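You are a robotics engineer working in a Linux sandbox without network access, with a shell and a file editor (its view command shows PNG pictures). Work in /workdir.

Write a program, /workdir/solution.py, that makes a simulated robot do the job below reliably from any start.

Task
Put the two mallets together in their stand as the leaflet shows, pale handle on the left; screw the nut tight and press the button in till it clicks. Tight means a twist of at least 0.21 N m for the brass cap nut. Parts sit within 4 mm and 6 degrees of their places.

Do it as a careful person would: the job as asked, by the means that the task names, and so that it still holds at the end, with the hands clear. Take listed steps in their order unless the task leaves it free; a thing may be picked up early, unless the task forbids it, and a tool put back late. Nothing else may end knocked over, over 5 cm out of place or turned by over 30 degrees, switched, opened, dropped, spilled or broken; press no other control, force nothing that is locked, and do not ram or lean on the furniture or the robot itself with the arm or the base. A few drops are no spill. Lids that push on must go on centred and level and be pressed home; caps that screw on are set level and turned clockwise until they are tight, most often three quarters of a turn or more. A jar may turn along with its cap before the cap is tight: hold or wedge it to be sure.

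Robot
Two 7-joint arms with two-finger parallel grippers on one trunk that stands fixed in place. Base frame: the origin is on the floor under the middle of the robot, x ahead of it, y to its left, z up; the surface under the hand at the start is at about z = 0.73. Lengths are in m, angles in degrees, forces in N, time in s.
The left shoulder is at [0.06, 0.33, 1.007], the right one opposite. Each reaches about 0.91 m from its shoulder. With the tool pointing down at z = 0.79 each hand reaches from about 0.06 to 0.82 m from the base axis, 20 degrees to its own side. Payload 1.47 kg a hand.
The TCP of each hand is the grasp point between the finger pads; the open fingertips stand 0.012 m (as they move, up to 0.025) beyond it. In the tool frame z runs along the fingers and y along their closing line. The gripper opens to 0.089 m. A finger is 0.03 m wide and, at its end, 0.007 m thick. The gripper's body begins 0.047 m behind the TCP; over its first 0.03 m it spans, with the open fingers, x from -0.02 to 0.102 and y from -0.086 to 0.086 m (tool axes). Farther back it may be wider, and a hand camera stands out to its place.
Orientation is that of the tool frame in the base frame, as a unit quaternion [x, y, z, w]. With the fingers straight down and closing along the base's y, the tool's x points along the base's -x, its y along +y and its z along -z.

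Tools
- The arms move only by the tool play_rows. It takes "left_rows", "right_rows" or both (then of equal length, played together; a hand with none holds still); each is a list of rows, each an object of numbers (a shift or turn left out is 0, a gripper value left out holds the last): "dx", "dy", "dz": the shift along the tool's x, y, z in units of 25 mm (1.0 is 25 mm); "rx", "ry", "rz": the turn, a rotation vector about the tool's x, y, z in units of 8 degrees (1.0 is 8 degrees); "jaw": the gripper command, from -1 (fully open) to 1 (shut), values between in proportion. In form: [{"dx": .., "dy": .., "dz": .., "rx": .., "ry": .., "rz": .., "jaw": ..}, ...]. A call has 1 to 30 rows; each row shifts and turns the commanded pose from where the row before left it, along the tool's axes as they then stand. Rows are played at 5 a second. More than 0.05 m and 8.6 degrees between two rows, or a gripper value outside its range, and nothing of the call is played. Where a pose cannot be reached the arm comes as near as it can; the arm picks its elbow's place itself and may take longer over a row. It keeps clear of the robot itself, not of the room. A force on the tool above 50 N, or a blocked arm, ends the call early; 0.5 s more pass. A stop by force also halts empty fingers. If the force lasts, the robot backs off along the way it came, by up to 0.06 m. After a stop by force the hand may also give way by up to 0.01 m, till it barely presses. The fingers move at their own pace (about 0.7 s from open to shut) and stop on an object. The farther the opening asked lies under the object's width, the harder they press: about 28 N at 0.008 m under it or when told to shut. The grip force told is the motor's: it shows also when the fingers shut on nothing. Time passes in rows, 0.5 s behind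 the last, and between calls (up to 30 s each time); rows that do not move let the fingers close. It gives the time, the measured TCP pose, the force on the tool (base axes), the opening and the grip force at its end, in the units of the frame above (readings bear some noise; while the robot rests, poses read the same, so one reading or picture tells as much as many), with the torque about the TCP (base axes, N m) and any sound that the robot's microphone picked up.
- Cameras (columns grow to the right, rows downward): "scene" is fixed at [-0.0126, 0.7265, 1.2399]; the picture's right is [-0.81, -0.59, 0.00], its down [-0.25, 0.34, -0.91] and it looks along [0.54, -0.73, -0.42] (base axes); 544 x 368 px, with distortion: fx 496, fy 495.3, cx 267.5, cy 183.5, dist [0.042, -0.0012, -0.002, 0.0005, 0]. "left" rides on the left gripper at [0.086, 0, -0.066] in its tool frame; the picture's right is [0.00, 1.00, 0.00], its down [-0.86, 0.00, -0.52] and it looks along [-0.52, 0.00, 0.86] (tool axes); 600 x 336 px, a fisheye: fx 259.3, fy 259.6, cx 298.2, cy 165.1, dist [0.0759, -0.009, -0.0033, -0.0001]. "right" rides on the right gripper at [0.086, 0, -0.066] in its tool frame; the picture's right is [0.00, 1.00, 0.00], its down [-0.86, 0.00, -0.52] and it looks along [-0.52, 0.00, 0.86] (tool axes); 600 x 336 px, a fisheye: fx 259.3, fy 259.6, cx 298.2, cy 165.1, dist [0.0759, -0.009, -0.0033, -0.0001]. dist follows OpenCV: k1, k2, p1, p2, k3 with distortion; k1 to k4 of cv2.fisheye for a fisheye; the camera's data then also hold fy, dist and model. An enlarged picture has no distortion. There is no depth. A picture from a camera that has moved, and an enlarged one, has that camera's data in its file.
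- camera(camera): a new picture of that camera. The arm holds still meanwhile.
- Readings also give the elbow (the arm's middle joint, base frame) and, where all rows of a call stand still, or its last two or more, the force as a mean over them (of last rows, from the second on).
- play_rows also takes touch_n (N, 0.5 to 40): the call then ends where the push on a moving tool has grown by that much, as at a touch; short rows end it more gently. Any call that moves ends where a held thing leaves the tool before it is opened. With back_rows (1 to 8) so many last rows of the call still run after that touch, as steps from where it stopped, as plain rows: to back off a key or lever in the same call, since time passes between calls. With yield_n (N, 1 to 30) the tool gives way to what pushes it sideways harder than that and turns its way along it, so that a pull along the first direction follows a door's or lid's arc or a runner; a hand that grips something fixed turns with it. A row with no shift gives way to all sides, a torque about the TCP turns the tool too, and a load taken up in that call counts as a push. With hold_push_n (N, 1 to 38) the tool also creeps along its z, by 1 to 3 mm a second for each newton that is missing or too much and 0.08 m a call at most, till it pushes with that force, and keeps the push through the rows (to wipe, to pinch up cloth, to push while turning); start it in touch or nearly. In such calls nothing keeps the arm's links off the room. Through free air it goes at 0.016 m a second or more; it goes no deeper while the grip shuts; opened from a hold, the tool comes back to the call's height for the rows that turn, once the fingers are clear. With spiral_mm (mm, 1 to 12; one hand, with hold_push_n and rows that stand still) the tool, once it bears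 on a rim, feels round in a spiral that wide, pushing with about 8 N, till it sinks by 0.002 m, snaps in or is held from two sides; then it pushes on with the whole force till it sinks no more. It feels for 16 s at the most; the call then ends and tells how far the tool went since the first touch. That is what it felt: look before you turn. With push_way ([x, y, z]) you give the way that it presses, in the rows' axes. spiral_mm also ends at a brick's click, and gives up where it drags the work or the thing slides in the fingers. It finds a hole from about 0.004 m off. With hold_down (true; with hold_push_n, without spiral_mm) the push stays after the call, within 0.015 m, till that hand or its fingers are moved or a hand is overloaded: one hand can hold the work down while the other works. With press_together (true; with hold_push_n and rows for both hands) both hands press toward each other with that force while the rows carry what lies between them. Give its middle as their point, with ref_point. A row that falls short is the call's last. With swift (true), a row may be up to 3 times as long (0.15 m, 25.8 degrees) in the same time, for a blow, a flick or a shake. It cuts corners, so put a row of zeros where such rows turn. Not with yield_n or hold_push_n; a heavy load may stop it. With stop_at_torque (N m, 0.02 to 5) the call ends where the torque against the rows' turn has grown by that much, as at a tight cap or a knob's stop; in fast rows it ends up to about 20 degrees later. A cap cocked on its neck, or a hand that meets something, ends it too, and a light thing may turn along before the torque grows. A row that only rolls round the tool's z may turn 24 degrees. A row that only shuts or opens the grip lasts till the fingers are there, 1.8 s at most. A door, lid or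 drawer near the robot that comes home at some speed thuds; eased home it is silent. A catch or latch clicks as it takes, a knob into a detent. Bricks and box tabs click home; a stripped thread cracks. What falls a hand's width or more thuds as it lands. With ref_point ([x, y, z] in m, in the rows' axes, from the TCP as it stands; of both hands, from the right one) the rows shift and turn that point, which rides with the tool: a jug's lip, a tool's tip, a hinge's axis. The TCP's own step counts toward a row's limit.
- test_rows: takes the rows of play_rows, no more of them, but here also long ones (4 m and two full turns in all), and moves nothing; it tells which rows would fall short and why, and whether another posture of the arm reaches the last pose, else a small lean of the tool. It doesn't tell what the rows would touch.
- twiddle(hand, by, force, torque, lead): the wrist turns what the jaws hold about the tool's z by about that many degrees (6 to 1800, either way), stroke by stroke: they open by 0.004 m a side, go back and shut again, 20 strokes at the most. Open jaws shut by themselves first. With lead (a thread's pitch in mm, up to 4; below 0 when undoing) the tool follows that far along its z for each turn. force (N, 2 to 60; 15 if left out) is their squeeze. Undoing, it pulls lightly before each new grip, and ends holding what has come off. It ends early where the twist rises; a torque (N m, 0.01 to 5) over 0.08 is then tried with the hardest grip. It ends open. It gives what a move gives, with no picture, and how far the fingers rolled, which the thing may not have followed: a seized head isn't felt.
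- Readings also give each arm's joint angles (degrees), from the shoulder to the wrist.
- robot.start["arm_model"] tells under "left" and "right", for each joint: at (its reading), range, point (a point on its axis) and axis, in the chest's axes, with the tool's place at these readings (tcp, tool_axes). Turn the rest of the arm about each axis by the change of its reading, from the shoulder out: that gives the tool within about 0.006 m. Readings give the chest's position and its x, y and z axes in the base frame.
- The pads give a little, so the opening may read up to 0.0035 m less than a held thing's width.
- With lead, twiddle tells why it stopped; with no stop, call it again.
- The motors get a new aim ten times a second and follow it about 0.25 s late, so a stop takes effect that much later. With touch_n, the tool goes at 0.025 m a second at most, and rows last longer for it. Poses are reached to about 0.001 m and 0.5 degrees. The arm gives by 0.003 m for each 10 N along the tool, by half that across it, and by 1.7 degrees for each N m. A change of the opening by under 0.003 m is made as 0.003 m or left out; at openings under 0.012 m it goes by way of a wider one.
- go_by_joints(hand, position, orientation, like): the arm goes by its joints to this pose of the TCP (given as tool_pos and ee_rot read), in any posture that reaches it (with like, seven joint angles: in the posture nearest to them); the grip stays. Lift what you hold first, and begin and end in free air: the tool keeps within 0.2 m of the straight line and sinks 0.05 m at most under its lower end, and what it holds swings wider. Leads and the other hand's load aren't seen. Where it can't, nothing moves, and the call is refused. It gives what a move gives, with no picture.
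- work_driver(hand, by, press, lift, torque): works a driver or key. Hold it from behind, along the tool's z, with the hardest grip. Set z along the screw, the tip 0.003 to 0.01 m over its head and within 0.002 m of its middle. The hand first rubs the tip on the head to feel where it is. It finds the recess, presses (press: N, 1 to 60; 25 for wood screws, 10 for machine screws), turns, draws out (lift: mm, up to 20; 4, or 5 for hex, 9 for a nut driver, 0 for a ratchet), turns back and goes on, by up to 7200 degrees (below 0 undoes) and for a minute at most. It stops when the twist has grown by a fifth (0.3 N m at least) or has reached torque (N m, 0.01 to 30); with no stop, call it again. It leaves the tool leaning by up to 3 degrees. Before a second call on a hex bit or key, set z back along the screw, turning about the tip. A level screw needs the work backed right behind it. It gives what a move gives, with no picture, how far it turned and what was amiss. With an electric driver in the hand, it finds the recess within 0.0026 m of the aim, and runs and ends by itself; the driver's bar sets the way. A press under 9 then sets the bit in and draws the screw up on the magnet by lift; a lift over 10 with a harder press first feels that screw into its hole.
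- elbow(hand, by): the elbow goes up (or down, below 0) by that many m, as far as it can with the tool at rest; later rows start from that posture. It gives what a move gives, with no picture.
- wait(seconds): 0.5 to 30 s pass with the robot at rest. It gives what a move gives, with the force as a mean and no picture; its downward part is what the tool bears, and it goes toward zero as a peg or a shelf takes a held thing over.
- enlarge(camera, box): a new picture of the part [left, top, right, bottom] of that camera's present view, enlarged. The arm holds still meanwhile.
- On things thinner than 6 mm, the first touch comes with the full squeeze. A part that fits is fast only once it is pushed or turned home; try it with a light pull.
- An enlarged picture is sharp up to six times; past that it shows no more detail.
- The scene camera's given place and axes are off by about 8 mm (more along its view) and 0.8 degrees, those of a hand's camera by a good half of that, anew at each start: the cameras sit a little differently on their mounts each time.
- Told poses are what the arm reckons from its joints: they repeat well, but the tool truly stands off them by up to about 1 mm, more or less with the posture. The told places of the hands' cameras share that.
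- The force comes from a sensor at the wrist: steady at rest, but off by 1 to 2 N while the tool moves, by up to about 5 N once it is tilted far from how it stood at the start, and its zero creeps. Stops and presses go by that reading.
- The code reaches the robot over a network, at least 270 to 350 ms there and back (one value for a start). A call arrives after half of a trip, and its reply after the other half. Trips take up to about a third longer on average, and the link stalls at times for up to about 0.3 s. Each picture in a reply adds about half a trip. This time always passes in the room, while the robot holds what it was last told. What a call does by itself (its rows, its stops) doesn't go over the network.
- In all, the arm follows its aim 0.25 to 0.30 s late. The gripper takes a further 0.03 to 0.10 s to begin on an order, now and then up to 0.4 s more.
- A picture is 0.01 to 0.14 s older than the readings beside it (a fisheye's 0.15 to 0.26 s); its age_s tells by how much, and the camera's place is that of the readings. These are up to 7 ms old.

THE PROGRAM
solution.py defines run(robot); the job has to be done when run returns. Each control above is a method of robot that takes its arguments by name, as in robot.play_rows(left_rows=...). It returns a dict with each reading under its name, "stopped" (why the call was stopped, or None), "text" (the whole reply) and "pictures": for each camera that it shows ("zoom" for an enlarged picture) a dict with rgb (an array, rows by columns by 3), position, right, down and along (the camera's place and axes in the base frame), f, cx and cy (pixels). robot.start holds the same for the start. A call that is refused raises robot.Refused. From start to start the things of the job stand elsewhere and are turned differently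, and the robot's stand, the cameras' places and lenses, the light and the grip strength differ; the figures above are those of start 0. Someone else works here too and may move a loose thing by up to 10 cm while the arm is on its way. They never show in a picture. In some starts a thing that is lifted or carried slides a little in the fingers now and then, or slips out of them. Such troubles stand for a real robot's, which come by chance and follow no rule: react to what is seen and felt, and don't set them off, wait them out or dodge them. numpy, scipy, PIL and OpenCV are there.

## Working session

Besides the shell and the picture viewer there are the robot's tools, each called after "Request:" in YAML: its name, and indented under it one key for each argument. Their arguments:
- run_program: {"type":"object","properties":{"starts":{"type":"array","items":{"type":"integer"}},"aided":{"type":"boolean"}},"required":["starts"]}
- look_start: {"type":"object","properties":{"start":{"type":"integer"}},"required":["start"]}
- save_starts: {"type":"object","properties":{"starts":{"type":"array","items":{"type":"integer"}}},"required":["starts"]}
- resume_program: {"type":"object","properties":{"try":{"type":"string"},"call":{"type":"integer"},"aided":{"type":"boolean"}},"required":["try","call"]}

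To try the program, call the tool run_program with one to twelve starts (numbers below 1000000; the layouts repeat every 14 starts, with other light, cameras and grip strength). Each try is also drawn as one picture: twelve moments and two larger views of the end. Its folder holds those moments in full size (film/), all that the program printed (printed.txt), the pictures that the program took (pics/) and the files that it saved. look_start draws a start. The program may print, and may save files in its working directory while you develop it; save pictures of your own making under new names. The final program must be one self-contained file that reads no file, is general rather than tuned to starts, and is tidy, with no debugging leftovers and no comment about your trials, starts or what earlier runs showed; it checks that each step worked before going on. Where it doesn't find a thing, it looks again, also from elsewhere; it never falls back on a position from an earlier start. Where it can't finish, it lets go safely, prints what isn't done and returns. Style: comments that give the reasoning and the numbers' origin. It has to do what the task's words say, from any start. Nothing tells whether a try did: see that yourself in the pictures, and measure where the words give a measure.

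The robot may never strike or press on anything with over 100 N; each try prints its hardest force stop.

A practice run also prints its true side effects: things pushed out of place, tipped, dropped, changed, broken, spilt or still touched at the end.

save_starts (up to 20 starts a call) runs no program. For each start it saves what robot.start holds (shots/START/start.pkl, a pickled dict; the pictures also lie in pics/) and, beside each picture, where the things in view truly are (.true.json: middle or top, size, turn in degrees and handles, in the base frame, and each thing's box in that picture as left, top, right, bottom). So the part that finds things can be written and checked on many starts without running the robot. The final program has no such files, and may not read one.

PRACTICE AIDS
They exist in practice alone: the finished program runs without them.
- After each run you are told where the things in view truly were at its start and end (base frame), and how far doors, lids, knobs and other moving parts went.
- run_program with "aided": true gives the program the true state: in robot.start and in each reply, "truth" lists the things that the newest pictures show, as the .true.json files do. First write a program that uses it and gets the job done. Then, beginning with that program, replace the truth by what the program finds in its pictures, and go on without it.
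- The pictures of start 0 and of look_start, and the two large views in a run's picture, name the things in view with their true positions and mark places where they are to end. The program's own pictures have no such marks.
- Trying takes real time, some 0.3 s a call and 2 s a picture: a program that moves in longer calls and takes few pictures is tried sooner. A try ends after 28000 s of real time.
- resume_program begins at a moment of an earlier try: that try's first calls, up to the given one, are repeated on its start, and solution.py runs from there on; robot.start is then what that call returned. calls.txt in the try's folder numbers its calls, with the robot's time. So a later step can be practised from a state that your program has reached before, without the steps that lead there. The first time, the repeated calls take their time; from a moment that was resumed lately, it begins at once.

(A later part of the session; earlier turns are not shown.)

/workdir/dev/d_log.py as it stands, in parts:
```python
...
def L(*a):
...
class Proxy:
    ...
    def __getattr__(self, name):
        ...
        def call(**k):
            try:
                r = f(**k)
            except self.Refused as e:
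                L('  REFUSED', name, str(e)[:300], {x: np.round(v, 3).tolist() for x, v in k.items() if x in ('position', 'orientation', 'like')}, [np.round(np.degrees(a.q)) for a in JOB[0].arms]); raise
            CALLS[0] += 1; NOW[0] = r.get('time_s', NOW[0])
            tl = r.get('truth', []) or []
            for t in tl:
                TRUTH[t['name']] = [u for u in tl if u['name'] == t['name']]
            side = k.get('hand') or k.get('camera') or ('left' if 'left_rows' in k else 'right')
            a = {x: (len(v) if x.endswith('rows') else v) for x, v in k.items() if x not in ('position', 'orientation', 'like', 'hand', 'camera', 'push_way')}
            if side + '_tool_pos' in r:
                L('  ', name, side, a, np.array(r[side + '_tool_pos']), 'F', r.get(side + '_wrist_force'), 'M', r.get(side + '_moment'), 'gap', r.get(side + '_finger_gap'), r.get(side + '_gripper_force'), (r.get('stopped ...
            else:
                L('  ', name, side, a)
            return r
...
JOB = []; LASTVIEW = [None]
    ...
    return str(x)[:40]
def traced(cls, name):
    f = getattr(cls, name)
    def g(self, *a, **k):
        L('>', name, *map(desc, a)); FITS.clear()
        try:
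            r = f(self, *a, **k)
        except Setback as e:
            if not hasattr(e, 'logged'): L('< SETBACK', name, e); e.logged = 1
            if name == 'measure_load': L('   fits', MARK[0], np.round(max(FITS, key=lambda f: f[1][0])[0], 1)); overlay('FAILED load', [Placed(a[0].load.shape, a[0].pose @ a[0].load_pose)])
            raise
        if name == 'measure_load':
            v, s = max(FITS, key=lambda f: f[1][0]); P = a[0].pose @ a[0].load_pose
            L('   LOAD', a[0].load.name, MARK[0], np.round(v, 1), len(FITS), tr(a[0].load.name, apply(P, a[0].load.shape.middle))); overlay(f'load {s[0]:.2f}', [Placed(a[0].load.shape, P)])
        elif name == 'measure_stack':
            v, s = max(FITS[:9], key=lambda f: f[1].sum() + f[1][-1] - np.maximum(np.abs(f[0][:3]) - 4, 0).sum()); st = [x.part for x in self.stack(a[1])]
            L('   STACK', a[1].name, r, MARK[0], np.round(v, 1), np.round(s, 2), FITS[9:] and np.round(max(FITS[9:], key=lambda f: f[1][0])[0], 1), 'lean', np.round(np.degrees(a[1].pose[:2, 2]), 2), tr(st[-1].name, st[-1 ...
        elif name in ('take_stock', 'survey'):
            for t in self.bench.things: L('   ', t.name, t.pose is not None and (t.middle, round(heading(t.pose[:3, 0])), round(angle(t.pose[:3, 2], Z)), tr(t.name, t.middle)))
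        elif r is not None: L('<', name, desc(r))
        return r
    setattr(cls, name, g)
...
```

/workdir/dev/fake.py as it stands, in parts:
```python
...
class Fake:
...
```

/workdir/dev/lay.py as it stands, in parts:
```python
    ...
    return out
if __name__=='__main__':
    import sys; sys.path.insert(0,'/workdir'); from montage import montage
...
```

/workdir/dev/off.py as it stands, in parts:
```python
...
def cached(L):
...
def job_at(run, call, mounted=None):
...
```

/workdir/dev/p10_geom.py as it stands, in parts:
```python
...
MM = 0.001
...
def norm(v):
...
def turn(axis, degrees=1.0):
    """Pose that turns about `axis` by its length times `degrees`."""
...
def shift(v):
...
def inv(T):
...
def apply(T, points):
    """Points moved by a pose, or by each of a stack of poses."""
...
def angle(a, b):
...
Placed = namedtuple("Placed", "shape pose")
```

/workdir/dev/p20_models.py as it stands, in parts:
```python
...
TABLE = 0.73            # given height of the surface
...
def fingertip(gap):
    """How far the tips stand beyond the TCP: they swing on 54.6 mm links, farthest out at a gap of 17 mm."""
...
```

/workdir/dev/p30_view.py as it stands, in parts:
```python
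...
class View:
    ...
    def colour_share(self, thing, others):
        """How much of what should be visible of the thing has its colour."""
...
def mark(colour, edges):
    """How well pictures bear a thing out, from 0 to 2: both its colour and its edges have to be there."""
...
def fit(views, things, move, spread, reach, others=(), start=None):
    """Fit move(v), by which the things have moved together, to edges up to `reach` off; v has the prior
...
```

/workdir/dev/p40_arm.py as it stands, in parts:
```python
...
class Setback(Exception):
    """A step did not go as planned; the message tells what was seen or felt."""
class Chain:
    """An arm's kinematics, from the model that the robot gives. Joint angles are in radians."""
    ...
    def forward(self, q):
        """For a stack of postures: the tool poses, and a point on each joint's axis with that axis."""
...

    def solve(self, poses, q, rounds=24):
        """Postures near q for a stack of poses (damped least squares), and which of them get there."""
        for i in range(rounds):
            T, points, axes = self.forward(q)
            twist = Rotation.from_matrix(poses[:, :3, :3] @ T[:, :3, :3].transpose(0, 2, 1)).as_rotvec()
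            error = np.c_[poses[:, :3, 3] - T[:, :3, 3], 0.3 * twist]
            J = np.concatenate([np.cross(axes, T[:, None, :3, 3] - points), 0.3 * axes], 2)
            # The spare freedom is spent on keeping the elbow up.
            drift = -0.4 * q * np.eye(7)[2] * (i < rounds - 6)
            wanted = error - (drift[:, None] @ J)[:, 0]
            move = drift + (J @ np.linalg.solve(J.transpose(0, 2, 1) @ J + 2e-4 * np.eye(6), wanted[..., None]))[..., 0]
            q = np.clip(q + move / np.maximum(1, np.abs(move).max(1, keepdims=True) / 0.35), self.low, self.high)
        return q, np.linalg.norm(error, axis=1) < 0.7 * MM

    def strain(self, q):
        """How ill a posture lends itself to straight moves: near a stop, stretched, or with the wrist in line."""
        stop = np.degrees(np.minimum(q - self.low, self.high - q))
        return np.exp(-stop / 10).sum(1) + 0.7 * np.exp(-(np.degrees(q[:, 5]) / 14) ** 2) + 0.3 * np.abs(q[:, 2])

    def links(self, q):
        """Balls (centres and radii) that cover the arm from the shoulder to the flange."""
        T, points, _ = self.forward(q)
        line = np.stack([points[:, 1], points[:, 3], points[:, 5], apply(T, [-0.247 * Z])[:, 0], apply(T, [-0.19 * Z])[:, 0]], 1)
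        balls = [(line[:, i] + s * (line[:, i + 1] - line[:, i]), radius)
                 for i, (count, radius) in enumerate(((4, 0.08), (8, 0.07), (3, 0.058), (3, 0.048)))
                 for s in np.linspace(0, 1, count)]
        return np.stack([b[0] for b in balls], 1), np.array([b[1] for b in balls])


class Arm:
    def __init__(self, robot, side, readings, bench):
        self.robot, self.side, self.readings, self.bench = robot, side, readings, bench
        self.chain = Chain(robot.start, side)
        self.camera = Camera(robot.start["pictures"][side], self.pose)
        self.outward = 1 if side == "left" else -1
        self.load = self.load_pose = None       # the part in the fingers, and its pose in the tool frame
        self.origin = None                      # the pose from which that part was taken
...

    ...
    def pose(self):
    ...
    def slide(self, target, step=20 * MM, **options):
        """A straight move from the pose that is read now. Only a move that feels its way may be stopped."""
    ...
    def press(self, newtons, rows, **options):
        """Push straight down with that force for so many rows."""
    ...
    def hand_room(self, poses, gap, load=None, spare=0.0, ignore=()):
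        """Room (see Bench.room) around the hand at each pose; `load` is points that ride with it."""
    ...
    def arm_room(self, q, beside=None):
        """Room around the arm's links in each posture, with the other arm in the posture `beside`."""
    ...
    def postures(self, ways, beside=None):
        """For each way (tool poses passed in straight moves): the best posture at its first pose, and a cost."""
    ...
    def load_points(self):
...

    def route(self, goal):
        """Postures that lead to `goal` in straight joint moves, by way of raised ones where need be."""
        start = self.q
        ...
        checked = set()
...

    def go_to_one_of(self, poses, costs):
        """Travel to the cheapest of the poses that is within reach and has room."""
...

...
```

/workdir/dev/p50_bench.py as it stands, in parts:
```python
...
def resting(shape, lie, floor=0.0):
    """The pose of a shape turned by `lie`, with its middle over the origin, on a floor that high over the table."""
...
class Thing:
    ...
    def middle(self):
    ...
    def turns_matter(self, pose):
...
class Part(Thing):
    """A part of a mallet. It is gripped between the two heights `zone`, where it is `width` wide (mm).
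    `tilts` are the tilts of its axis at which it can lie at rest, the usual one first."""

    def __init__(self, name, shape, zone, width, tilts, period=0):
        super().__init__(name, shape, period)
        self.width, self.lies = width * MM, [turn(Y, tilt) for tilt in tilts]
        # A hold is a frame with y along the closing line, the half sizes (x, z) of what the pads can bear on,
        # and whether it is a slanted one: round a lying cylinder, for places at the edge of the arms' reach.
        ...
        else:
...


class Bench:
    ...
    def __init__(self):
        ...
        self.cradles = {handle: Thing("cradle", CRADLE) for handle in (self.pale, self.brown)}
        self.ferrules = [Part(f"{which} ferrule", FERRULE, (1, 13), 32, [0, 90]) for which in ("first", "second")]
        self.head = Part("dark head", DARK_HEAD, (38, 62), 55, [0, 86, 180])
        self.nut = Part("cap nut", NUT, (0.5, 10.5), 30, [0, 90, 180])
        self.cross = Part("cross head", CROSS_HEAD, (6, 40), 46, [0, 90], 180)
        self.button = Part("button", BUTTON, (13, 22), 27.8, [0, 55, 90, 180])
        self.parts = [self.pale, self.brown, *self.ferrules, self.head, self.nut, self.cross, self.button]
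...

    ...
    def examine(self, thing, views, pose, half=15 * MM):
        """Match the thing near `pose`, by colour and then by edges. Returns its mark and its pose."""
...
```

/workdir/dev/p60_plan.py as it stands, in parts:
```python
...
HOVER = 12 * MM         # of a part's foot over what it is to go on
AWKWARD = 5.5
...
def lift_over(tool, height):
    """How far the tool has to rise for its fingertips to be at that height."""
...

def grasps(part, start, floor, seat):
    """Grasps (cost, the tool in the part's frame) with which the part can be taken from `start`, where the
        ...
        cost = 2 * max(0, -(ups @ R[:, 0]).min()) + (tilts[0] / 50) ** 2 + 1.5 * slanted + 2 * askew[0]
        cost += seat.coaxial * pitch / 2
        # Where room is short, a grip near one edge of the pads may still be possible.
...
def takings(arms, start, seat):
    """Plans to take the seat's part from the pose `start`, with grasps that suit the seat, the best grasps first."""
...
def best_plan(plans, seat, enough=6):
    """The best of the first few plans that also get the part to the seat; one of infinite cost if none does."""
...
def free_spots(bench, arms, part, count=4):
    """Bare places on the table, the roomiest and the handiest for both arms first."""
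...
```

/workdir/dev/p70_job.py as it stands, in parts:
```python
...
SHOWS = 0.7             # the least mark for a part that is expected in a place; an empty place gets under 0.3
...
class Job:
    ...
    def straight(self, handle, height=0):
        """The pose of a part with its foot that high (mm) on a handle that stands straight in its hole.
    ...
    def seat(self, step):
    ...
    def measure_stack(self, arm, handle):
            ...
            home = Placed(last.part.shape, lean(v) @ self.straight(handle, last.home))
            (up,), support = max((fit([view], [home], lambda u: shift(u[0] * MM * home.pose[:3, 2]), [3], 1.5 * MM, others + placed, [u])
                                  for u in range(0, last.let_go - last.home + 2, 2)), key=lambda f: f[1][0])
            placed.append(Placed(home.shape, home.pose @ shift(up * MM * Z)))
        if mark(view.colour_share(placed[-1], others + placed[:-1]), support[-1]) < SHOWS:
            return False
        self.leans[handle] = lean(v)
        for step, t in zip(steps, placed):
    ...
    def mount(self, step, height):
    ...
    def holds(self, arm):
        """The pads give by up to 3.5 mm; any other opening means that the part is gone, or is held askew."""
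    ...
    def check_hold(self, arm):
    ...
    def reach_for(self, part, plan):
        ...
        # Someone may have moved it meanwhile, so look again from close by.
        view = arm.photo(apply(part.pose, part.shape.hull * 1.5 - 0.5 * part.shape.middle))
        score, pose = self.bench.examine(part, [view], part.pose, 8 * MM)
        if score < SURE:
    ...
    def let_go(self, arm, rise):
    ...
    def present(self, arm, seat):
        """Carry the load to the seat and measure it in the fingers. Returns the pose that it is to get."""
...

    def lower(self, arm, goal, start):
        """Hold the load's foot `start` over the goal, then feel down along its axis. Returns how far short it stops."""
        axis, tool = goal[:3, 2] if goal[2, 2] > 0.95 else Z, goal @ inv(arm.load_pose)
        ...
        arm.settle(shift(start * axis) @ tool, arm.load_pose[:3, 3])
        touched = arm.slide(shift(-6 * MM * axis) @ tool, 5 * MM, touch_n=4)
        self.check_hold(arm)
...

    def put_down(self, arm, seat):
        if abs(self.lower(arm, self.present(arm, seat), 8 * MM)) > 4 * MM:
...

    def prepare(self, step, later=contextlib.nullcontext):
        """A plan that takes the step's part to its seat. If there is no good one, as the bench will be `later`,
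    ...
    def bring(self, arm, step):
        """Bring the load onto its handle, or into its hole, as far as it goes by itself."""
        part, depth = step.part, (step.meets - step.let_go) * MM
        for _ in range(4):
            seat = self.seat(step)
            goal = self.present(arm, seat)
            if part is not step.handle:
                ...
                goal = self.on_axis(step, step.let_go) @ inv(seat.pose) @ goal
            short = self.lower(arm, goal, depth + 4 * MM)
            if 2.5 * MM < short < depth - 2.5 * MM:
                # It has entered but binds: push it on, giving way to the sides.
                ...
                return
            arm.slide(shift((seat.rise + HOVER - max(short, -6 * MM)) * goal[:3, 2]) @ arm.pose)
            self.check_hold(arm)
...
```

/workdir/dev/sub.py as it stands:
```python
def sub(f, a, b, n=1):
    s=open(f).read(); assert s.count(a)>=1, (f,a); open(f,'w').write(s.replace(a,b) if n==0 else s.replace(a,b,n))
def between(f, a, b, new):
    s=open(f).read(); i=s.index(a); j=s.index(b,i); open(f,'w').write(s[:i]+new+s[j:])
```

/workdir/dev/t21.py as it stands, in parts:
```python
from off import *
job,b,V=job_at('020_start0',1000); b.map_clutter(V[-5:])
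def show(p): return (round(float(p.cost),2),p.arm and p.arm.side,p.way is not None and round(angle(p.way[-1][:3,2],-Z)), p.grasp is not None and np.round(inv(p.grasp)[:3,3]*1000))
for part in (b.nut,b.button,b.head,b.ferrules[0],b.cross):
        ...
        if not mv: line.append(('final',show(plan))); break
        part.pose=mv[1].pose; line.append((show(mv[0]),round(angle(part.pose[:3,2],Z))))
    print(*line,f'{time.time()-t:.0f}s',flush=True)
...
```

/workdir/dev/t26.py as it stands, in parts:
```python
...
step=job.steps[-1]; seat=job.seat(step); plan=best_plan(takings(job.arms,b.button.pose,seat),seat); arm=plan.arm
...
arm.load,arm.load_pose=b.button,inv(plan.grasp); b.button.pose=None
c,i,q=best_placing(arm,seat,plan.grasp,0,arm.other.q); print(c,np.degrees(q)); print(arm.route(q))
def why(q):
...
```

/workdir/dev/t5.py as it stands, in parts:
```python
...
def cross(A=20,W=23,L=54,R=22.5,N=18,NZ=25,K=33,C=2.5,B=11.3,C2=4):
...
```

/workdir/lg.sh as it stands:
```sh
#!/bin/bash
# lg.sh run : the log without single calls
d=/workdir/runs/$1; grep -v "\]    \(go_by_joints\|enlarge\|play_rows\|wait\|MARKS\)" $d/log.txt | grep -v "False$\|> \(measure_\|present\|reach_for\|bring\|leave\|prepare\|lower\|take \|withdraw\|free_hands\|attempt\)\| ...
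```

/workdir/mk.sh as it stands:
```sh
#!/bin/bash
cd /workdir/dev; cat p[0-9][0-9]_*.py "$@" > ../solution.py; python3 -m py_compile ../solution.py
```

```bash
cd /workdir/dev; python3 - <<'EOF'
from sub import *
f='p40_arm.py'
sub(f,'''    def solve(self, poses, q, rounds=24):''','''    def jacobian(self, q):
        """The tool poses, and how each joint moves the tool; a radian of turn counts as 0.3 m."""
        T, points, axes = self.forward(q)
        return T, np.concatenate([np.cross(axes, T[:, None, :3, 3] - points), 0.3 * axes], 2)

    def solve(self, poses, q, rounds=24):''')
sub(f,'''            T, points, axes = self.forward(q)
            twist''','''            T, J = self.jacobian(q)
            twist''')
sub(f,'''            J = np.concatenate([np.cross(axes, T[:, None, :3, 3] - points), 0.3 * axes], 2)
            # The spare''','''            # The spare''')
between(f,'    def strain(self, q):','    def links(self','''    def ease(self, q):
        """How readily the tool moves in its stiffest direction (m a radian), over the least that will do: the
        robot refuses ways that pass below 0.01, close to a singular posture, and 0.018 leaves a margin."""
        return np.linalg.svd(self.jacobian(q)[1], compute_uv=False)[:, -1] / 0.018

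    def strain(self, q):
        """How ill a posture lends itself to straight moves: near a stop, or near a singular one."""
        stop, ease = np.degrees(np.minimum(q - self.low, self.high - q)), self.ease(q)
        return np.where(ease < 1, np.inf, np.exp(-stop / 10).sum(1) + np.exp(1 - ease) + 0.3 * np.abs(q[:, 2]))

''')
between(f,'    def route(self, goal):','    def go_to_one_of','''    def route(self, goal, shunned, count, spare):
        """Postures that lead to `goal` in straight joint moves, by way of some of `count` random ones, or None.

        The hand keeps `spare` more room than usual on its way, and the arm keeps off the `shunned` postures."""
        start = self.q
        least_x = min(0.42, *self.chain.forward(np.array([start, goal]))[0][:, 0, 3] - 0.01)

        def free(q):
            poses = self.chain.forward(q)[0]
            # The hand may leave and arrive close to things, but has to gain 2 mm of room with each degree.
            on = np.degrees(np.minimum(np.abs(q - start).max(1), np.abs(q - goal).max(1)))
            clear = (self.arm_room(q, self.other.q) >= 0) & (self.chain.ease(q) >= np.minimum(on / 15, 1))
            for posture in shunned:
                clear &= np.degrees(np.abs(q - posture).max(1)) > np.minimum(on, 12)
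            if clear.any():
                clear &= self.hand_room(poses, self.gap, self.load_points(), np.minimum(on * 2 * MM, spare)) >= 0
            # What is carried stays over the table, should it slip.
            return (clear | (on < 1.5)) & (poses[:, 0, 3] > least_x)

        # Waypoints lie about the direct way, mostly higher and drawn in; the first ones just lift the hand off.
        lifts = np.radians([(0, -up, 0, bend, 0, 0, 0) for up in (8, 18) for bend in (0, 15)])
        scatter = np.radians(self.random.normal((0, -15, 0, 12, 0, 0, 0), (15, 15, 0, 18, 40, 25, 25), (count, 7)))
        nodes = start + np.outer(np.clip(self.random.uniform(-0.5, 1.5, count), 0, 1), goal - start)
        nodes = np.vstack([start + lifts, goal + lifts, nodes + scatter * self.random.uniform(0.2, 1.2, (count, 1))])
        nodes = np.clip(nodes, self.chain.low, self.chain.high)
        nodes = np.vstack([start, goal, nodes[free(nodes)]])
        length = np.linalg.norm((nodes[:, None] - nodes) * (2, 2, 1, 2, 1, 1, 0.5), axis=2) + 0.4
        # Only the legs of the shortest way are tested, until one is found that is free all along.
        passed = set()
        while len(passed) < 60:
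            total, before = shortest_path(length, indices=0, return_predecessors=True)
            if not np.isfinite(total[1]):
                break
            path = [1]
            while path[0] != 0:
                path.insert(0, before[path[0]])
            for a, b in (leg for leg in zip(path, path[1:]) if leg not in passed):
                if not free(np.linspace(nodes[a], nodes[b], int(np.degrees(np.abs(nodes[a] - nodes[b]).max()) / 2) + 2)).all():
                    length[a, b] = length[b, a] = np.inf
                    break
                passed.add((a, b))
            else:
                return nodes[path]
        return None

    def travel(self, pose, posture):
        """Go to the pose by the joints, in legs so short that the robot takes each of them straight."""
        shunned = []
        for count, spare in ((30, 25 * MM), (60, 25 * MM), (60, 15 * MM), (90, 6 * MM)):
            path = self.route(posture, shunned, count, spare)
            if path is None:
                continue
            legs = np.vstack([np.linspace(a, b, int(np.abs((b - a)[:6]).max() / np.radians(70)) + 2)[1:]
                              for a, b in zip(path, path[1:])])
            for q, T in zip(legs, [*self.chain.forward(legs)[0][:-1], pose]):
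                try:
                    reply = self.call("go_by_joints", hand=self.side, position=T[:3, 3].tolist(), like=np.degrees(q).tolist(),
                                      orientation=Rotation.from_matrix(T[:3, :3]).as_quat().tolist())
                except Setback:
                    # The robot refuses this leg and has not moved: go round its middle.
                    shunned.append((self.q + q) / 2)
                    break
                if reply["stopped"]:
                    raise Setback(f"the {self.side} arm was {reply['stopped']}")
            else:
                return
        raise Setback(f"the {self.side} arm finds no free way")

''')
sub(f,'''        self.outward = 1 if side == "left" else -1
''','''        self.outward, self.random = 1 if side == "left" else -1, np.random.default_rng(0)
''')
f='p70_job.py'
between(f,'            if 2.5 * MM < short < depth - 2.5 * MM:','            arm.slide(shift((seat.rise + HOVER','''            if play < short < depth + 2 * MM and play > 3 * MM:
                # It binds, or rests on a chamfer: push it on, giving way to the sides.
                arm.press(8, 25, yield_n=2)
                self.check_hold(arm)
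                short = (arm.pose @ arm.load_pose)[2, 3] - goal[2, 3]
            if -5 * MM < short < play:
                return
''')
sub(f,'''        part, depth = step.part, (step.meets - step.let_go) * MM
''','''        part, depth = step.part, (step.meets - step.let_go) * MM
        # A part that has slid on by 40 mm drops the rest of the way; the nut and the button have to be right.
        play = 4.5 * MM if depth > 10 * MM else 2.5 * MM
''')
sub(f,"if play < short < depth + 2 * MM and play > 3 * MM:","if depth > 10 * MM and play < short < depth + 3 * MM:")
sub(f,"touched = arm.slide(shift(-6 * MM * axis) @ tool","touched = arm.slide(shift(-7 * MM * axis) @ tool")
f='d_log.py'
sub(f,"""L('  ', name, side, a, np.array(r[side + '_tool_pos']),""","""L('  ', name, side, a, np.array(r[side + '_tool_pos']), np.round(r[side + '_joint angles']) if name == 'go_by_joints' else '',""")
sub(f,"""            if not hasattr(e, 'logged'): L('< SETBACK', name, e); e.logged = 1""","""            if not hasattr(e, 'logged'): L('< SETBACK', name, e); e.logged = 1; dump()""")
sub(f,"def traced(cls, name):","""def dump():
    j = JOB[0]; b = j.bench; ix = lambda t: b.things.index(t)
    pickle.dump(dict(poses=[t.pose for t in b.things], clutter=b.clutter.astype(np.float16), corner=b.corner, bare=b.bare, readings=dict((k, v) for k, v in j.left.readings.items() if k.startswith(('left_', 'right_'))),
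                     load=[(a.load and ix(a.load), a.load_pose, a.origin, a.camera.mount, a.camera.table_hue) for a in j.arms], mounted=[ix(t) for t in j.mounted], done=[ix(t) for t in j.done],
                     leans=list(j.leans.values()), travel=TRAVEL[-1:], stocks=j.stocks), open(f'dbg{CALLS[0]:04d}.pkl', 'wb'))
TRAVEL = []; _route = Arm.route
def _rt(self, goal, shunned, count, spare):
    t = time.process_time(); TRAVEL.append((self.side, goal)); r = _route(self, goal, shunned, count, spare)
    if r is None or time.process_time() - t > 3: L('   ROUTE', self.side, np.round(np.degrees(self.q)), np.round(np.degrees(goal)), count, spare, r is not None and len(r), f'{time.process_time() - t:.1f}s')
    return r
Arm.route = _rt
def traced(cls, name):""")
open('off.py','a').write('''
def job_dbg(run, call):
    d=pickle.load(open(f'/workdir/runs/{run}/dbg{call:04d}.pkl','rb')); st=pickle.load(open(f'/workdir/runs/{run}/rec.pkl','rb'))['start']
    class R: start=st
    job=Job(R); b=job.bench; T=b.things
    for t,p in zip(T,d['poses']): t.pose=p
    b.clutter,b.corner,b.bare=d['clutter'].astype(float),d['corner'],d['bare']; job.left.readings.update(d['readings'])
    for a,(l,lp,o,m,h) in zip(job.arms,d['load']): a.load,a.load_pose,a.origin,a.camera.mount,a.camera.table_hue=l and T[l],lp,o,m,h
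    job.mounted={T[i] for i in d['mounted']}; job.done={T[i] for i in d['done']}; job.leans=dict(zip(job.leans,d['leans'])); job.stocks=d['stocks']
    return job,b,d
def setq(a,q):
    T=a.chain.forward(q[None])[0][0]; a.readings[a.side+'_joint angles']=np.degrees(q); a.readings[a.side+'_tool_pos']=T[:3,3]; a.readings[a.side+'_ee_rot']=Rotation.from_matrix(T[:3,:3]).as_quat()
''')
EOF
sed -i 's/print(arm.route(q))/t=time.time(); print([(lambda r: r is not None and len(r))(arm.route(q,[],30,.025)) for _ in range(8)],time.time()-t)/; /^def why/,$d' t26.py; cat >> t26.py <<'EOF'
setq(arm,np.radians([-7,34,-3,113,-114,-52,44.])); 
for _ in range(4):
    t=time.time(); r=arm.route(np.radians([30,20,0,100,-80,40,60.]),[],30,.025); print(r is not None and np.round(np.degrees(r)),time.time()-t)
EOF
python3 t26.py; sed -n 1,60p t14.py
```

```text
2.5076656693983073 right [13.0043 44.8526  0.1021 79.8679  0.6444 40.2884 -2.383 ] [ 0.7481 -0.1686  0.8278]
1.486595017734892 [31.2921 19.1145 -0.1961 96.9411 -0.3269 48.9826  1.4347]
[3, 3, 3, 3, 3, 3, 3, 3] 1.5552420616149902
[[  -7.   34.   -3.  113. -114.  -52.   44.]
 [  31.   14.   -1.   99. -123.   31.   49.]
 [  30.   20.    0.  100.  -80.   40.   60.]] 0.7072453498840332
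False 4.107911586761475
[[  -7.   34.   -3.  113. -114.  -52.   44.]
 [  -5.   22.   -1.  108.  -56.  -20.   35.]
 [  30.   20.    0.  100.  -80.   40.   60.]] 0.9366023540496826
[[  -7.   34.   -3.  113. -114.  -52.   44.]
 [  -6.   26.   -2.  102.  -54.  -14.   67.]
 [  30.   20.    0.  100.  -80.   40.   60.]] 0.7717287540435791
# offline: plan every step on the surveyed layouts
from off import *
from fake import Fake
for L in map(int,sys.argv[1:]):
    d,cams,views,b0=cached(L); over=[views[i] for i in (0,1,5,6)]; robot=Fake(L,None); job=Job(robot); b=job.bench; b.stand.pose=b0.stand.pose; b.stand.pose[2,3]=TABLE
    f=f'cache/b{L}.pkl'
    import os
    if not os.path.exists(f):
        b.find(b.leaflet,over,turns=np.arange(-24,25,4)); b.find(b.block,over); b.find_parts(b.parts,over,False)
        if b.head.pose is None: b.head.pose=shift([0.444,0.007,TABLE])
        b.map_clutter(over); pickle.dump(([t.pose for t in b.things],b.clutter,b.bare),open(f,'wb'))
    P,b.clutter,b.bare=pickle.load(open(f,'rb'))
    for t,p in zip(b.things,P): t.pose=p
    log=[]
    def desc(part,plan):
        g=plan.grasp; c=apply(inv(g),part.holds[0][0][:3,3])*1000
        return f"{plan.arm.side[0]}{angle(-g[:3,2],Z):.0f}{'/%.0f'%np.degrees(np.arcsin(g[2,1])) if abs(g[2,1])>.1 else ''}{'v' if g[2,0]<-0.1 else ''}({c[0]:.0f},{c[2]:.0f})c{plan.cost:.1f}"
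    def take(part,plan): log.append(f'[{part.name[:5]} {desc(part,plan)}->')
    def put(arm,seat): seat.part.pose=seat.goals[0]; log.append(f'{np.round(seat.pose[:2,3],2)}]')
    job.take=take; job.put_down=put; t0=time.time()
    for step in job.steps[4:]:
        if step.part is not b.nut:
            try: job.fetch(step, functools.partial(job.as_before, step))
            except Setback as e: log.append('!!'+str(e))
    for step in job.steps:
        try: p=job.fetch(step); log.append(step.part.name[:3]+' '+desc(step.part,p))
        except Setback as e: log.append('!!'+str(e))
        step.part.pose=job.on_axis(step,step.home); job.mounted.append(step.part)
    print(f'L{L}',' '.join(log),f'{time.time()-t0:.0f}s',flush=True)
```

```bash
cd /workdir/dev; cat fake.py | head -30; cat > t14.py <<'EOF'
# offline: plan every step on the surveyed layouts, with routes
from off import *
from fake import Fake
def make(L):
    d,cams,views,b0=cached(L); robot=Fake(L,None); job=Job(robot); b=job.bench
    P,b.clutter,b.bare=pickle.load(open(f'cache/b{L}.pkl','rb'))
    for t,p in zip(b.things,P): t.pose=p
    return job,b
def desc(part,plan):
    if plan.arm is None: return 'NONE'
    g=plan.grasp; c=apply(inv(g),part.holds[0][0][:3,3])*1000
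    return f"{plan.arm.side[0]}{angle(-g[:3,2],Z):.0f}{'/%.0f'%np.degrees(np.arcsin(g[2,1])) if abs(g[2,1])>.1 else ''}{'v' if g[2,0]<-0.1 else ''}({c[0]:.0f},{c[2]:.0f})c{plan.cost:.1f}"
if __name__=='__main__':
  for L in map(int,sys.argv[1:]):
    job,b=make(L); log=[]
    def take(part,plan): log.append(f'[{part.name[:5]} {desc(part,plan)}->')
    def put(arm,seat): seat.part.pose=seat.goals[0]; log.append(f'{np.round(seat.pose[:2,3],2)}]')
    job.take=take; job.put_down=put; t0=time.time()
    for step in job.steps[4:]:
        if step.part is not b.nut: job.prepare(step, functools.partial(job.as_before, step))
    for step in job.steps:
        p=job.prepare(step); log.append(step.part.name[:3]+' '+desc(step.part,p))
        job.mount(step,step.home)
    print(f'L{L}',' '.join(log),f'{time.time()-t0:.0f}s',flush=True)
EOF
export OMP_NUM_THREADS=1; python3 t14.py 0 1 2 3 4 5 6 > /tmp/a.txt 2>&1 & OMP_NUM_THREADS=1 python3 t14.py 7 8 9 11 12 13 > /tmp/b.txt 2>&1; wait; cat /tmp/a.txt /tmp/b.txt; python3 - <<'EOF'
from off import *
st=pickle.load(open('/workdir/runs/021_start1/rec.pkl','rb'))['start']; ch=Chain(st,'right')
print(ch.ease(np.radians([[0,50,0,q4,0,70,0] for q4 in (30,38,45,55,70,90,120)])))
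EOF
```

```text
import pickle,numpy as np
class Stop(Exception): pass
class Fake:
    class Refused(Exception): pass
    def __init__(s,n,S):
        s.start=pickle.load(open(f'/workdir/shots/{n}/start.pkl','rb')); s.r={k:v for k,v in s.start.items() if k.startswith(('left_','right_'))}; s.log=[]; s.S=S
    def go_by_joints(s,hand,position,orientation,like):
        s.log.append((hand,np.round(position,3),np.round(like))); s.r.update({hand+'_tool_pos':position,hand+'_ee_rot':orientation,hand+'_joint angles':like}); return dict(s.r,stopped=None)
L0 pal l90(0,17)c1.6 bro l90(0,17)c1.6 fir l45(-12,22)c4.2 sec l15(-8,22)c2.2 dar l0(-0,4)c0.3 [cap n r0(-0,22)c1.8-> [0.46 0.06]] cap l0(-0,22)c1.9 cro r15(0,7)c2.2 but r0(0,17)c1.8 47s
L1 pal l90(0,17)c1.6 bro l90(0,17)c1.6 fir l45(-12,22)c4.1 sec l0(0,21)c2.1 dar l0(-0,4)c0.3 cap l2(0,23)c4.5 cro r15(0,7)c4.5 but r15(-6,19)c2.1 31s
L2 pal l90(0,17)c1.6 bro l90(0,17)c1.4 fir r45(-12,22)c4.0 sec r15(-8,22)c2.2 dar l15(-0,4)c1.3 [cap n r0(0,22)c1.8-> [ 0.51 -0.09]] cap l0(0,22)c2.6 cro r15(0,7)c2.4 but r15(-6,19)c2.3 26s
L3 pal l90(0,17)c1.6 bro l90(0,17)c1.6 fir l45(-12,22)c4.1 sec l15(-8,22)c2.2 dar l15(-0,4)c0.4 cap l4(-0,23)c5.4 cro r15(0,7)c2.3 but r0(0,17)c1.8 29s
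L4 pal l90(0,17)c1.6 bro l90(0,17)c1.6 fir r45(-12,22)c4.0 sec r15(-8,22)c2.2 dar r30(0,4)c0.5 [cap n r0(-0,22)c1.8-> [0.46 0.1 ]] cap l0(0,22)c1.9 cro r15(0,7)c2.3 but l15(-6,19)c3.3 33s
L5 [dark  l15(-0,4)c0.6-> [0.54 0.06]] pal l90(0,17)c1.6 bro l90(0,17)c1.4 fir r45(-12,22)c4.3 sec r15(-8,22)c2.3 dar l15(-0,4)c0.4 [cap n r0(0,22)c1.8-> [0.51 0.02]] cap l0(0,22)c2.5 cro r15(0,7)c2.3 but r0(0,17)c2.4 40s
L6 [butto r0(8,13)c1.7-> [0.51 0.02]] pal l90(0,17)c1.8 bro l90(0,17)c2.1 fir r45(-12,22)c4.3 sec r15(-8,22)c2.4 dar l15(-0,4)c0.4 [cap n r0(0,22)c1.8-> [0.51 0.09]] cap l0(0,22)c2.6 cro r15(0,7)c2.4 but r15(-6,19)c2.2 49s
L7 [butto r0(8,13)c2.0-> [0.46 0.06]] pal l90(0,17)c1.6 bro l90(0,17)c1.5 fir l45(-12,22)c4.2 sec l0(0,21)c2.1 dar l15(-0,4)c0.4 cap l0(-0,22)c1.9 cro r15(0,7)c2.4 but l0(0,17)c1.7 38s
L8 pal l90(0,17)c1.6 bro l90(0,17)c1.6 fir r45(-12,22)c4.2 sec l0(0,21)c2.3 dar l15(-0,4)c1.8 cap l0(-0,22)c2.0 cro r45(0,13)c2.9 but l0(0,17)c1.7 33s
L9 pal l90(0,17)c1.6 bro l90(0,17)c1.5 fir r45(-12,22)c4.4 sec r0(0,21)c2.1 dar l0(-0,4)c0.4 [cap n r0(-0,22)c1.9-> [ 0.46 -0.11]] cap l0(-0,22)c1.9 cro r15(0,7)c2.8 but r0(0,17)c1.6 29s
L11 [cross r15/-15(-41,16)c2.7-> [0.54 0.07]] pal l90(0,17)c1.6 bro l90(0,17)c1.7 fir r45(-12,22)c4.2 sec l0(0,21)c2.3 dar l30(0,4)c0.6 cap l0(0,22)c2.0 cro r30(-0,9)c3.1 but l15(-6,19)c2.2 36s
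L12 pal l90(0,17)c1.8 bro l90(0,17)c1.6 fir l45(-12,22)c4.3 sec l15(-8,22)c2.4 dar l15(-0,4)c0.4 cap l2(0,23)c4.3 cro r60(-0,16)c4.6 but r30(-10,19)c3.0 42s
L13 pal l90(0,17)c1.6 bro l90(0,17)c1.5 fir l45(-12,22)c4.2 sec l0(0,21)c2.0 dar l0(-0,4)c0.3 cap l2(0,23)c4.3 cro r15(0,7)c2.2 but l0(0,17)c1.6 31s
[0.6947 1.4462 2.0728 2.9187 4.0842 5.4692 7.2577]
```

```bash
cd /workdir; sed -i 's|cost += seat.coaxial \* pitch / 2|cost += seat.coaxial * pitch ** 2 / 4|' dev/p60_plan.py; grep -h -B2 -A1 "left the tool" runs/0{17,18,19,20,21}*/log.txt | grep "play_rows\|go_by" | cut -c1-170 | sed 's/ cpu[0-9]*//; s/  */ /g'; ./lg.sh 021_start12 180 | grep -B4 -A6 "does not show"
```

```text
[116 237s] play_rows right {'right_rows': 4, 'touch_n': 5} [ 0.5241 -0.2117 0.7781] F [0.0, 1.0, 0.6] M [-0.15, 0.01, 0.01] gap 0.0456 0.0 
[117 238s] play_rows right {'right_rows': 1} [ 0.524 -0.2118 0.7784] F [0.0, 0.8, 0.6] M [-0.13, 0.0, 0.01] gap 0.0317 27.7 
[118 240s] play_rows right {'right_rows': 3} [ 0.524 -0.2118 0.8381] F [0.2, 0.9, 0.3] M [-0.14, 0.04, 0.01] gap 0.0 20.4 stopped in row 3 (right hand): the he
[195 413s] play_rows right {'right_rows': 1} [ 0.5282 -0.2585 0.777 ] F [0.6, 1.3, 0.1] M [-0.15, 0.13, 0.01] gap 0.0295 27.0 
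[196 415s] play_rows right {'right_rows': 4} [ 0.5278 -0.2588 0.8382] F [0.8, 0.7, 0.1] M [-0.1, 0.13, 0.0] gap 0.0 21.0 stopped in row 4 (right hand): the held
[226 489s] play_rows right {'right_rows': 1} [ 0.5279 -0.2577 0.7778] F [0.5, 0.9, 0.5] M [-0.18, 0.07, -0.01] gap 0.0295 27.7 
[227 491s] play_rows right {'right_rows': 3} [ 0.5269 -0.2572 0.838 ] F [0.8, 1.0, 0.4] M [-0.13, 0.12, -0.01] gap 0.0 20.1 stopped in row 3 (right hand): the 
[275 604s] play_rows left {'left_rows': 4} [ 0.4585 -0.0107 0.8177] F [-0.2, 0.0, -0.8] M [0.0, -0.03, 0.0] gap 0.0293 27.8 
[276 606s] go_by_joints left {} [0.5491 0.0483 0.9711] F [-0.5, -0.4, 0.1] M [0.08, -0.08, 0.02] gap 0.0 22.1 stopped (left hand): the held thing left the tool;
[322 849s] go_by_joints right {} [0.7248 0.0189 1.0588] F [0.5, -1.7, -2.4] M [0.25, 0.02, 0.08] gap 0.0461 28.2 
[323 853s] go_by_joints right {} [ 0.7574 -0.1044 0.8868] F [0.8, -0.8, -1.8] M [0.16, 0.08, 0.01] gap 0.0461 28.0 
[324 855s] go_by_joints right {} [ 0.7851 -0.1459 0.8393] F [0.8, -0.4, -1.6] M [0.07, 0.01, 0.02] gap 0.0 22.5 stopped (right hand): the held thing left the t
[533 1359s] go_by_joints right {} [0.586 0.0785 1.0148] F [1.1, -1.4, -1.7] M [0.13, -0.19, 0.2] gap 0.0 22.4 stopped (right hand): the held thing left the too
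[117 257s] go_by_joints left {} [0.6595 0.0228 0.9941] F [-0.1, 0.6, -0.2] M [-0.1, -0.02, -0.03] gap 0.0 20.9 stopped (left hand): the held thing left the tool;
[251 679s] go_by_joints right {} [ 0.7525 -0.1375 0.8858] F [0.6, -0.7, -1.9] M [0.11, 0.07, 0.01] gap 0.0461 28.0 
[252 682s] go_by_joints right {} [ 0.8034 -0.1663 0.8253] F [-1.2, 2.0, -1.8] M [-0.16, -0.19, -0.04] gap 0.0 19.4 stopped (right hand): the held thing left th
[231 631s] < prepare plan(4.43 right tilt 60 at [-19.9 -0. 28. ])
[238 648s] EXAMINE cross head mark 1.36 (c0.83 e0.56) moved [ 0.1 0.4 -1. ] err [ 0.4 -0.8 -1.1] tilt 0
[249 668s] LOAD cross head mark 1.46 (c0.88 e0.61) [-1.5 0.1 1.5 0. 0.5 0.3] 55 err [ 0.5 1.1 -2.6] tilt 0
[250 668s] STACK brown handle False mark 0.03 (c0.00 e0.35) [-0.7 1.3 -0.2 0.2 0.2 0. ] [0.46 0.35] [] lean [-0.09 0.07] err [ 0.3 -1.8 -0.6] tilt 180
[250 668s] < SETBACK bring the brown handle does not show as it should
[250 668s] > put_back right
[252 682s] < SETBACK put_back the right arm was stopped: stopped (right hand): the held thing left the tool; the commanded pose is now the measured one
[253 683s] > inspect
[260 697s] STACK pale handle True mark 1.27 (c0.77 e0.53) [-1.7 -0.5 -1.2 0.2 0.1 0. ] [0.53 0.77 0.71] [-0.4] lean [ 0.09 -0.21] err [-0.4 -2. -1.5] tilt 0
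[261 697s] STACK brown handle False mark 0.27 (c0.12 e0.15) [-0.5 0.6 -2.8 0.3 0.5 -1.7] [0.57 0.66 0.15] [] lean [-0.09 0.07] err [-34.8 258.2 141.4] tilt 0
[261 697s] > unmount cross head
```

```bash
cd /workdir; ls runs/021_start12/ov02[45]* runs/021_start12/ov03*; python3 montage.py m.png 3 0.7 runs/021_start12/ov0249.png runs/021_start12/ov0250.png $(ls runs/021_start12/ov03* | sed -n 2,5p)
```

```text
runs/021_start12/ov0249.png
runs/021_start12/ov0250.png
runs/021_start12/ov0308.png
runs/021_start12/ov0313.png
runs/021_start12/ov0321.png
runs/021_start12/ov0322.png
runs/021_start12/ov0330.png
runs/021_start12/ov0331.png
runs/021_start12/ov0342.png
runs/021_start12/ov0359.png
runs/021_start12/ov0364.png
runs/021_start12/ov0365.png
```

View /workdir/m.png

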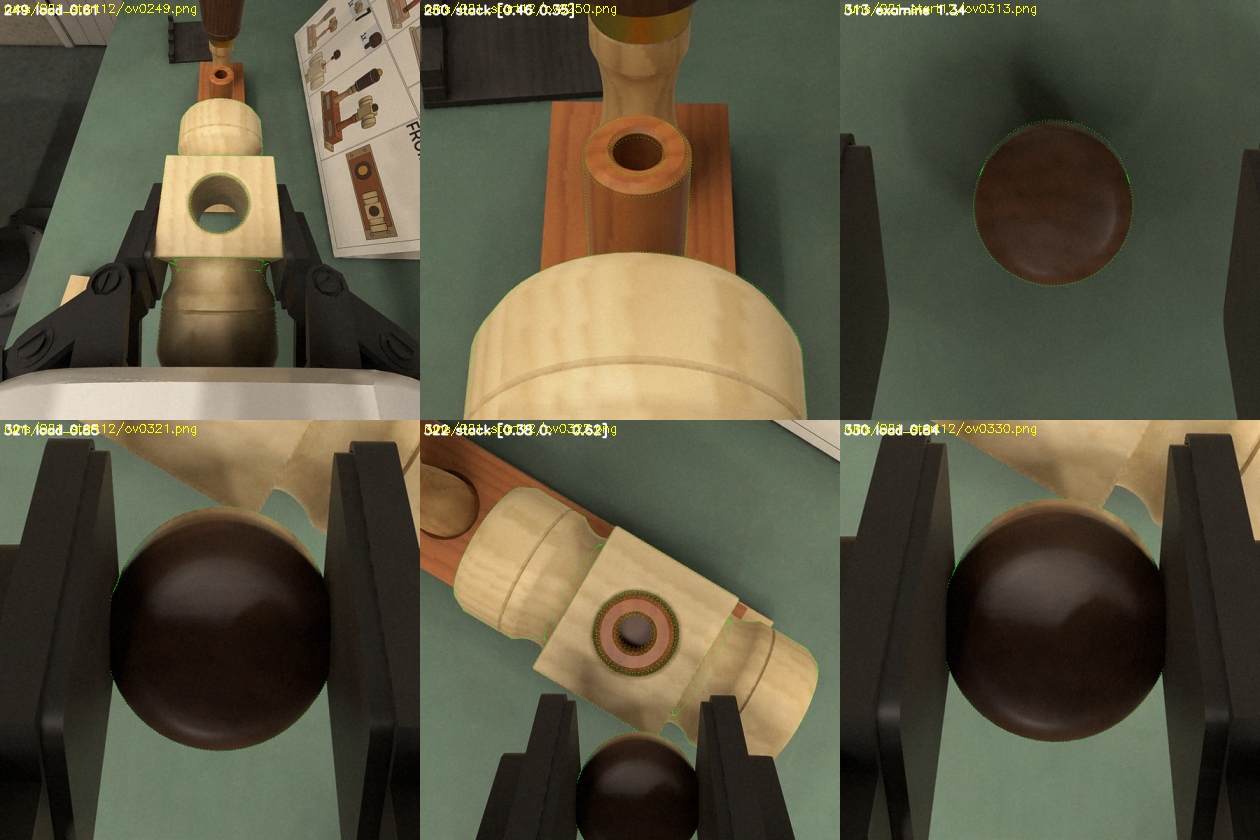

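```bash
cd /workdir/dev; python3 - <<'EOF'
from sub import *
f='p50_bench.py'
sub(f,'''    `tilts` are the tilts of its axis at which it can lie at rest, the usual one first."""

    def __init__(self, name, shape, zone, width, tilts, period=0):
        super().__init__(name, shape, period)
        self.width, self.lies = width * MM, [turn(Y, tilt) for tilt in tilts]
''','''    `tilts` are the tilts of its axis at which it can lie at rest, the usual one first. `topples` are pairs of
    a tilt at which it can be let go and the one that it then falls to, by its centre of mass."""

    def __init__(self, name, shape, zone, width, tilts, topples=(), period=0):
        super().__init__(name, shape, period)
        self.width, self.lies = width * MM, [turn(Y, tilt) for tilt in tilts]
        self.topples = [(turn(Y, a), turn(Y, b)) for a, b in topples]
''')
sub(f,'(1, 13), 32, [0, 90])','(1, 13), 32, [0, 90], [(45, 0)])')
sub(f,'30, [0, 90, 180])','30, [0, 90, 180], [(45, 0), (105, 90)])')
sub(f,'46, [0, 90], 180)','46, [0, 90], period=180)')
sub(f,'27.8, [0, 55, 90, 180])','27.8, [0, 55, 90, 180], [(105, 90)])')
f='p60_plan.py'
sub(f,'''def grasps(part, start''','''class Spot(Seat):
    """A place on the table, where a part let go as in `lie` comes to rest as in `rest`. It is planned 6 mm
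    high: where the fingertips reach the table first, the part drops that little."""

    def __init__(self, part, place, lie, rest):
        super().__init__(part, place @ resting(part.shape, lie, 6 * MM))
        self.floor, self.rest = TABLE, place @ resting(part.shape, rest)


def grasps(part, start''')
f='p70_job.py'
between(f,'    def put_down(self, arm, seat):','    def prepare(self','''    def put_down(self, arm, spot):
        goal = self.present(arm, spot)
        if not -10 * MM < self.lower(arm, goal, 4 * MM, 11 * MM) < 2 * MM:
            raise Setback(f"the {spot.part.name} did not meet the table where it should")
        spot.part.pose = goal @ inv(spot.pose) @ spot.rest
        self.let_go(arm, lift_over(arm.pose, spot.top + 30 * MM))

    def detour(self, part, seat, later, limit):
        """The first move (plan, spot) of the shortest chain of moves over the table after which the part gets
        to its seat, each at a cost under `limit`. Only a part that has no other way is moved more than once."""
        places = free_spots(self.bench, self.arms, part)
        untried = [[Spot(part, shift(place) @ turn(Z, yaw), lie, rest) for place in places
                    for yaw in range(0, part.period or 360, 45 if part.turns_matter(lie) else 360)]
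                   for lie, rest in [*zip(part.lies, part.lies), *part.topples]]
        reached = [(None, part.pose)]
        for first, start in reached:
            for spots in filter(None, untried):
                plans = list(itertools.islice(takings(self.arms, start, spots[0]), 10))
                for spot in list(spots) if plans else ():
                    plan = best_plan(plans, spot, 4 if first is None else 1)
                    if plan.cost < limit:
                        with later():
                            if best_plan(takings(self.arms, spot.rest, seat), seat, 2).cost < min(limit, 2 * AWKWARD):
                                return first or (plan, spot)
                        spots.remove(spot)
                        if limit == np.inf:
                            reached.append((first or (plan, spot), spot.rest))
        return None

''')
sub(f,'''    def lower(self, arm, goal, start):
        """Hold the load's foot `start` over the goal, then feel down along its axis. Returns how far short it stops."""''','''    def lower(self, arm, goal, start, beyond):
        """Hold the load `start` over the goal, then feel down, to `beyond` it. Returns how far short it stops."""''')
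sub(f,"shift(-7 * MM * axis) @ tool","shift(-beyond * axis) @ tool")
sub(f,"self.lower(arm, goal, depth + 4 * MM)","self.lower(arm, goal, depth + 4 * MM, 7 * MM)")
sub(f,"self.bench.examine(part, [view], part.pose, 8 * MM)","self.bench.examine(part, [view], part.pose, 12 * MM)")
sub(f,"part.shape.hull * 1.5 - 0.5 * part.shape.middle))\n        score","part.shape.hull * 1.5 - 0.5 * part.shape.middle), 12 * MM)\n        score") if 0 else None
sub(f,'''        if mark(view.colour_share(placed[-1], others + placed[:-1]), support[-1]) < SHOWS:
            return False
''','''        marks = [mark(view.colour_share(t, others + [o for o in placed if o is not t]), edges) for t, edges in zip(placed, support)]
        # A load may hide all but the handle's tip, and then that is all that matters.
        if (max(marks) if arm.load else marks[-1]) < SHOWS:
            return False
''')
sub(f,'''            (up,), support = max((fit(''','''            (up,), edges = max((fit(''')
sub(f,'''                                  for u in range(0, last.let_go - last.home + 2, 2)), key=lambda f: f[1][0])
            placed.append(Placed(home.shape, home.pose @ shift(up * MM * Z)))
''','''                                for u in range(0, last.let_go - last.home + 2, 2)), key=lambda f: f[1][0])
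            placed, support = [*placed, Placed(home.shape, home.pose @ shift(up * MM * Z))], [*support, *edges]
''')
sub('t21.py',"job_at('020_start0',1000)","job_at('020_start0',1000)")
sub('t21.py',"part.pose=mv[1].pose; line.append((show(mv[0]),round(angle(part.pose[:3,2],Z))))","part.pose=mv[1].rest; line.append((show(mv[0]),round(angle(mv[1].pose[:3,2],Z)),round(angle(part.pose[:3,2],Z))))")
sub('t14.py',"seat.part.pose=seat.goals[0]","seat.part.pose=seat.rest")
sub('t21.py',"p.grasp is not None and np.round(inv(p.grasp)[:3,3]*1000))","p.grasp is not None and np.round(apply(inv(p.grasp),part.holds[0][0][:3,3])*1000-[0,0,fingertip(part.width)*1000]).tolist())")
EOF
python3 t21.py
```

```text
cap nut 90 ((0.45, 'right', 15, [0.0, -0.0, -9.0]), 45, 0) ('final', (1.87, 'left', 0, [0.0, -0.0, -3.0])) 24s
cap nut 180 ((3.52, 'left', 60, [-9.0, -0.0, -7.0]), 90, 90) ((0.45, 'right', 0, [0.0, -0.0, -8.0]), 45, 0) ('final', (1.87, 'left', 0, [0.0, -0.0, -3.0])) 49s
button 55 ('final', (1.44, 'right', 20, [-10.0, 0.0, -8.0])) 2s
button 90 ('final', (3.12, 'left', 0, [8.0, 0.0, -8.0])) 1s
button 180 ((4.56, 'left', 60, [-12.0, -0.0, -4.0]), 90, 90) ('final', (1.2, 'left', 0, [-8.0, 0.0, -8.0])) 2s
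dark head 86 ('final', (2.9, 'left', 4, [0.0, 0.0, -8.0])) 2s
dark head 180 ((3.15, 'left', 30, [7.0, 0.0, -12.0]), 86, 86) ('final', (0.66, 'right', 4, [0.0, -0.0, -8.0])) 3s
first ferrule 90 ('final', (3.99, 'left', 0, [11.0, 0.0, -8.0])) 1s
cross head 90 ('final', (4.57, 'right', 30, [-0.0, 0.0, -8.0])) 3s
cross head 90 ((2.99, 'left', 15, [0.0, 0.0, -17.0]), 90, 90) ('final', (3.24, 'right', 15, [0.0, -0.0, -1.0])) 4s
```

```bash
cd /workdir; ./mk.sh d_log.py
```

```text
(no output)
```

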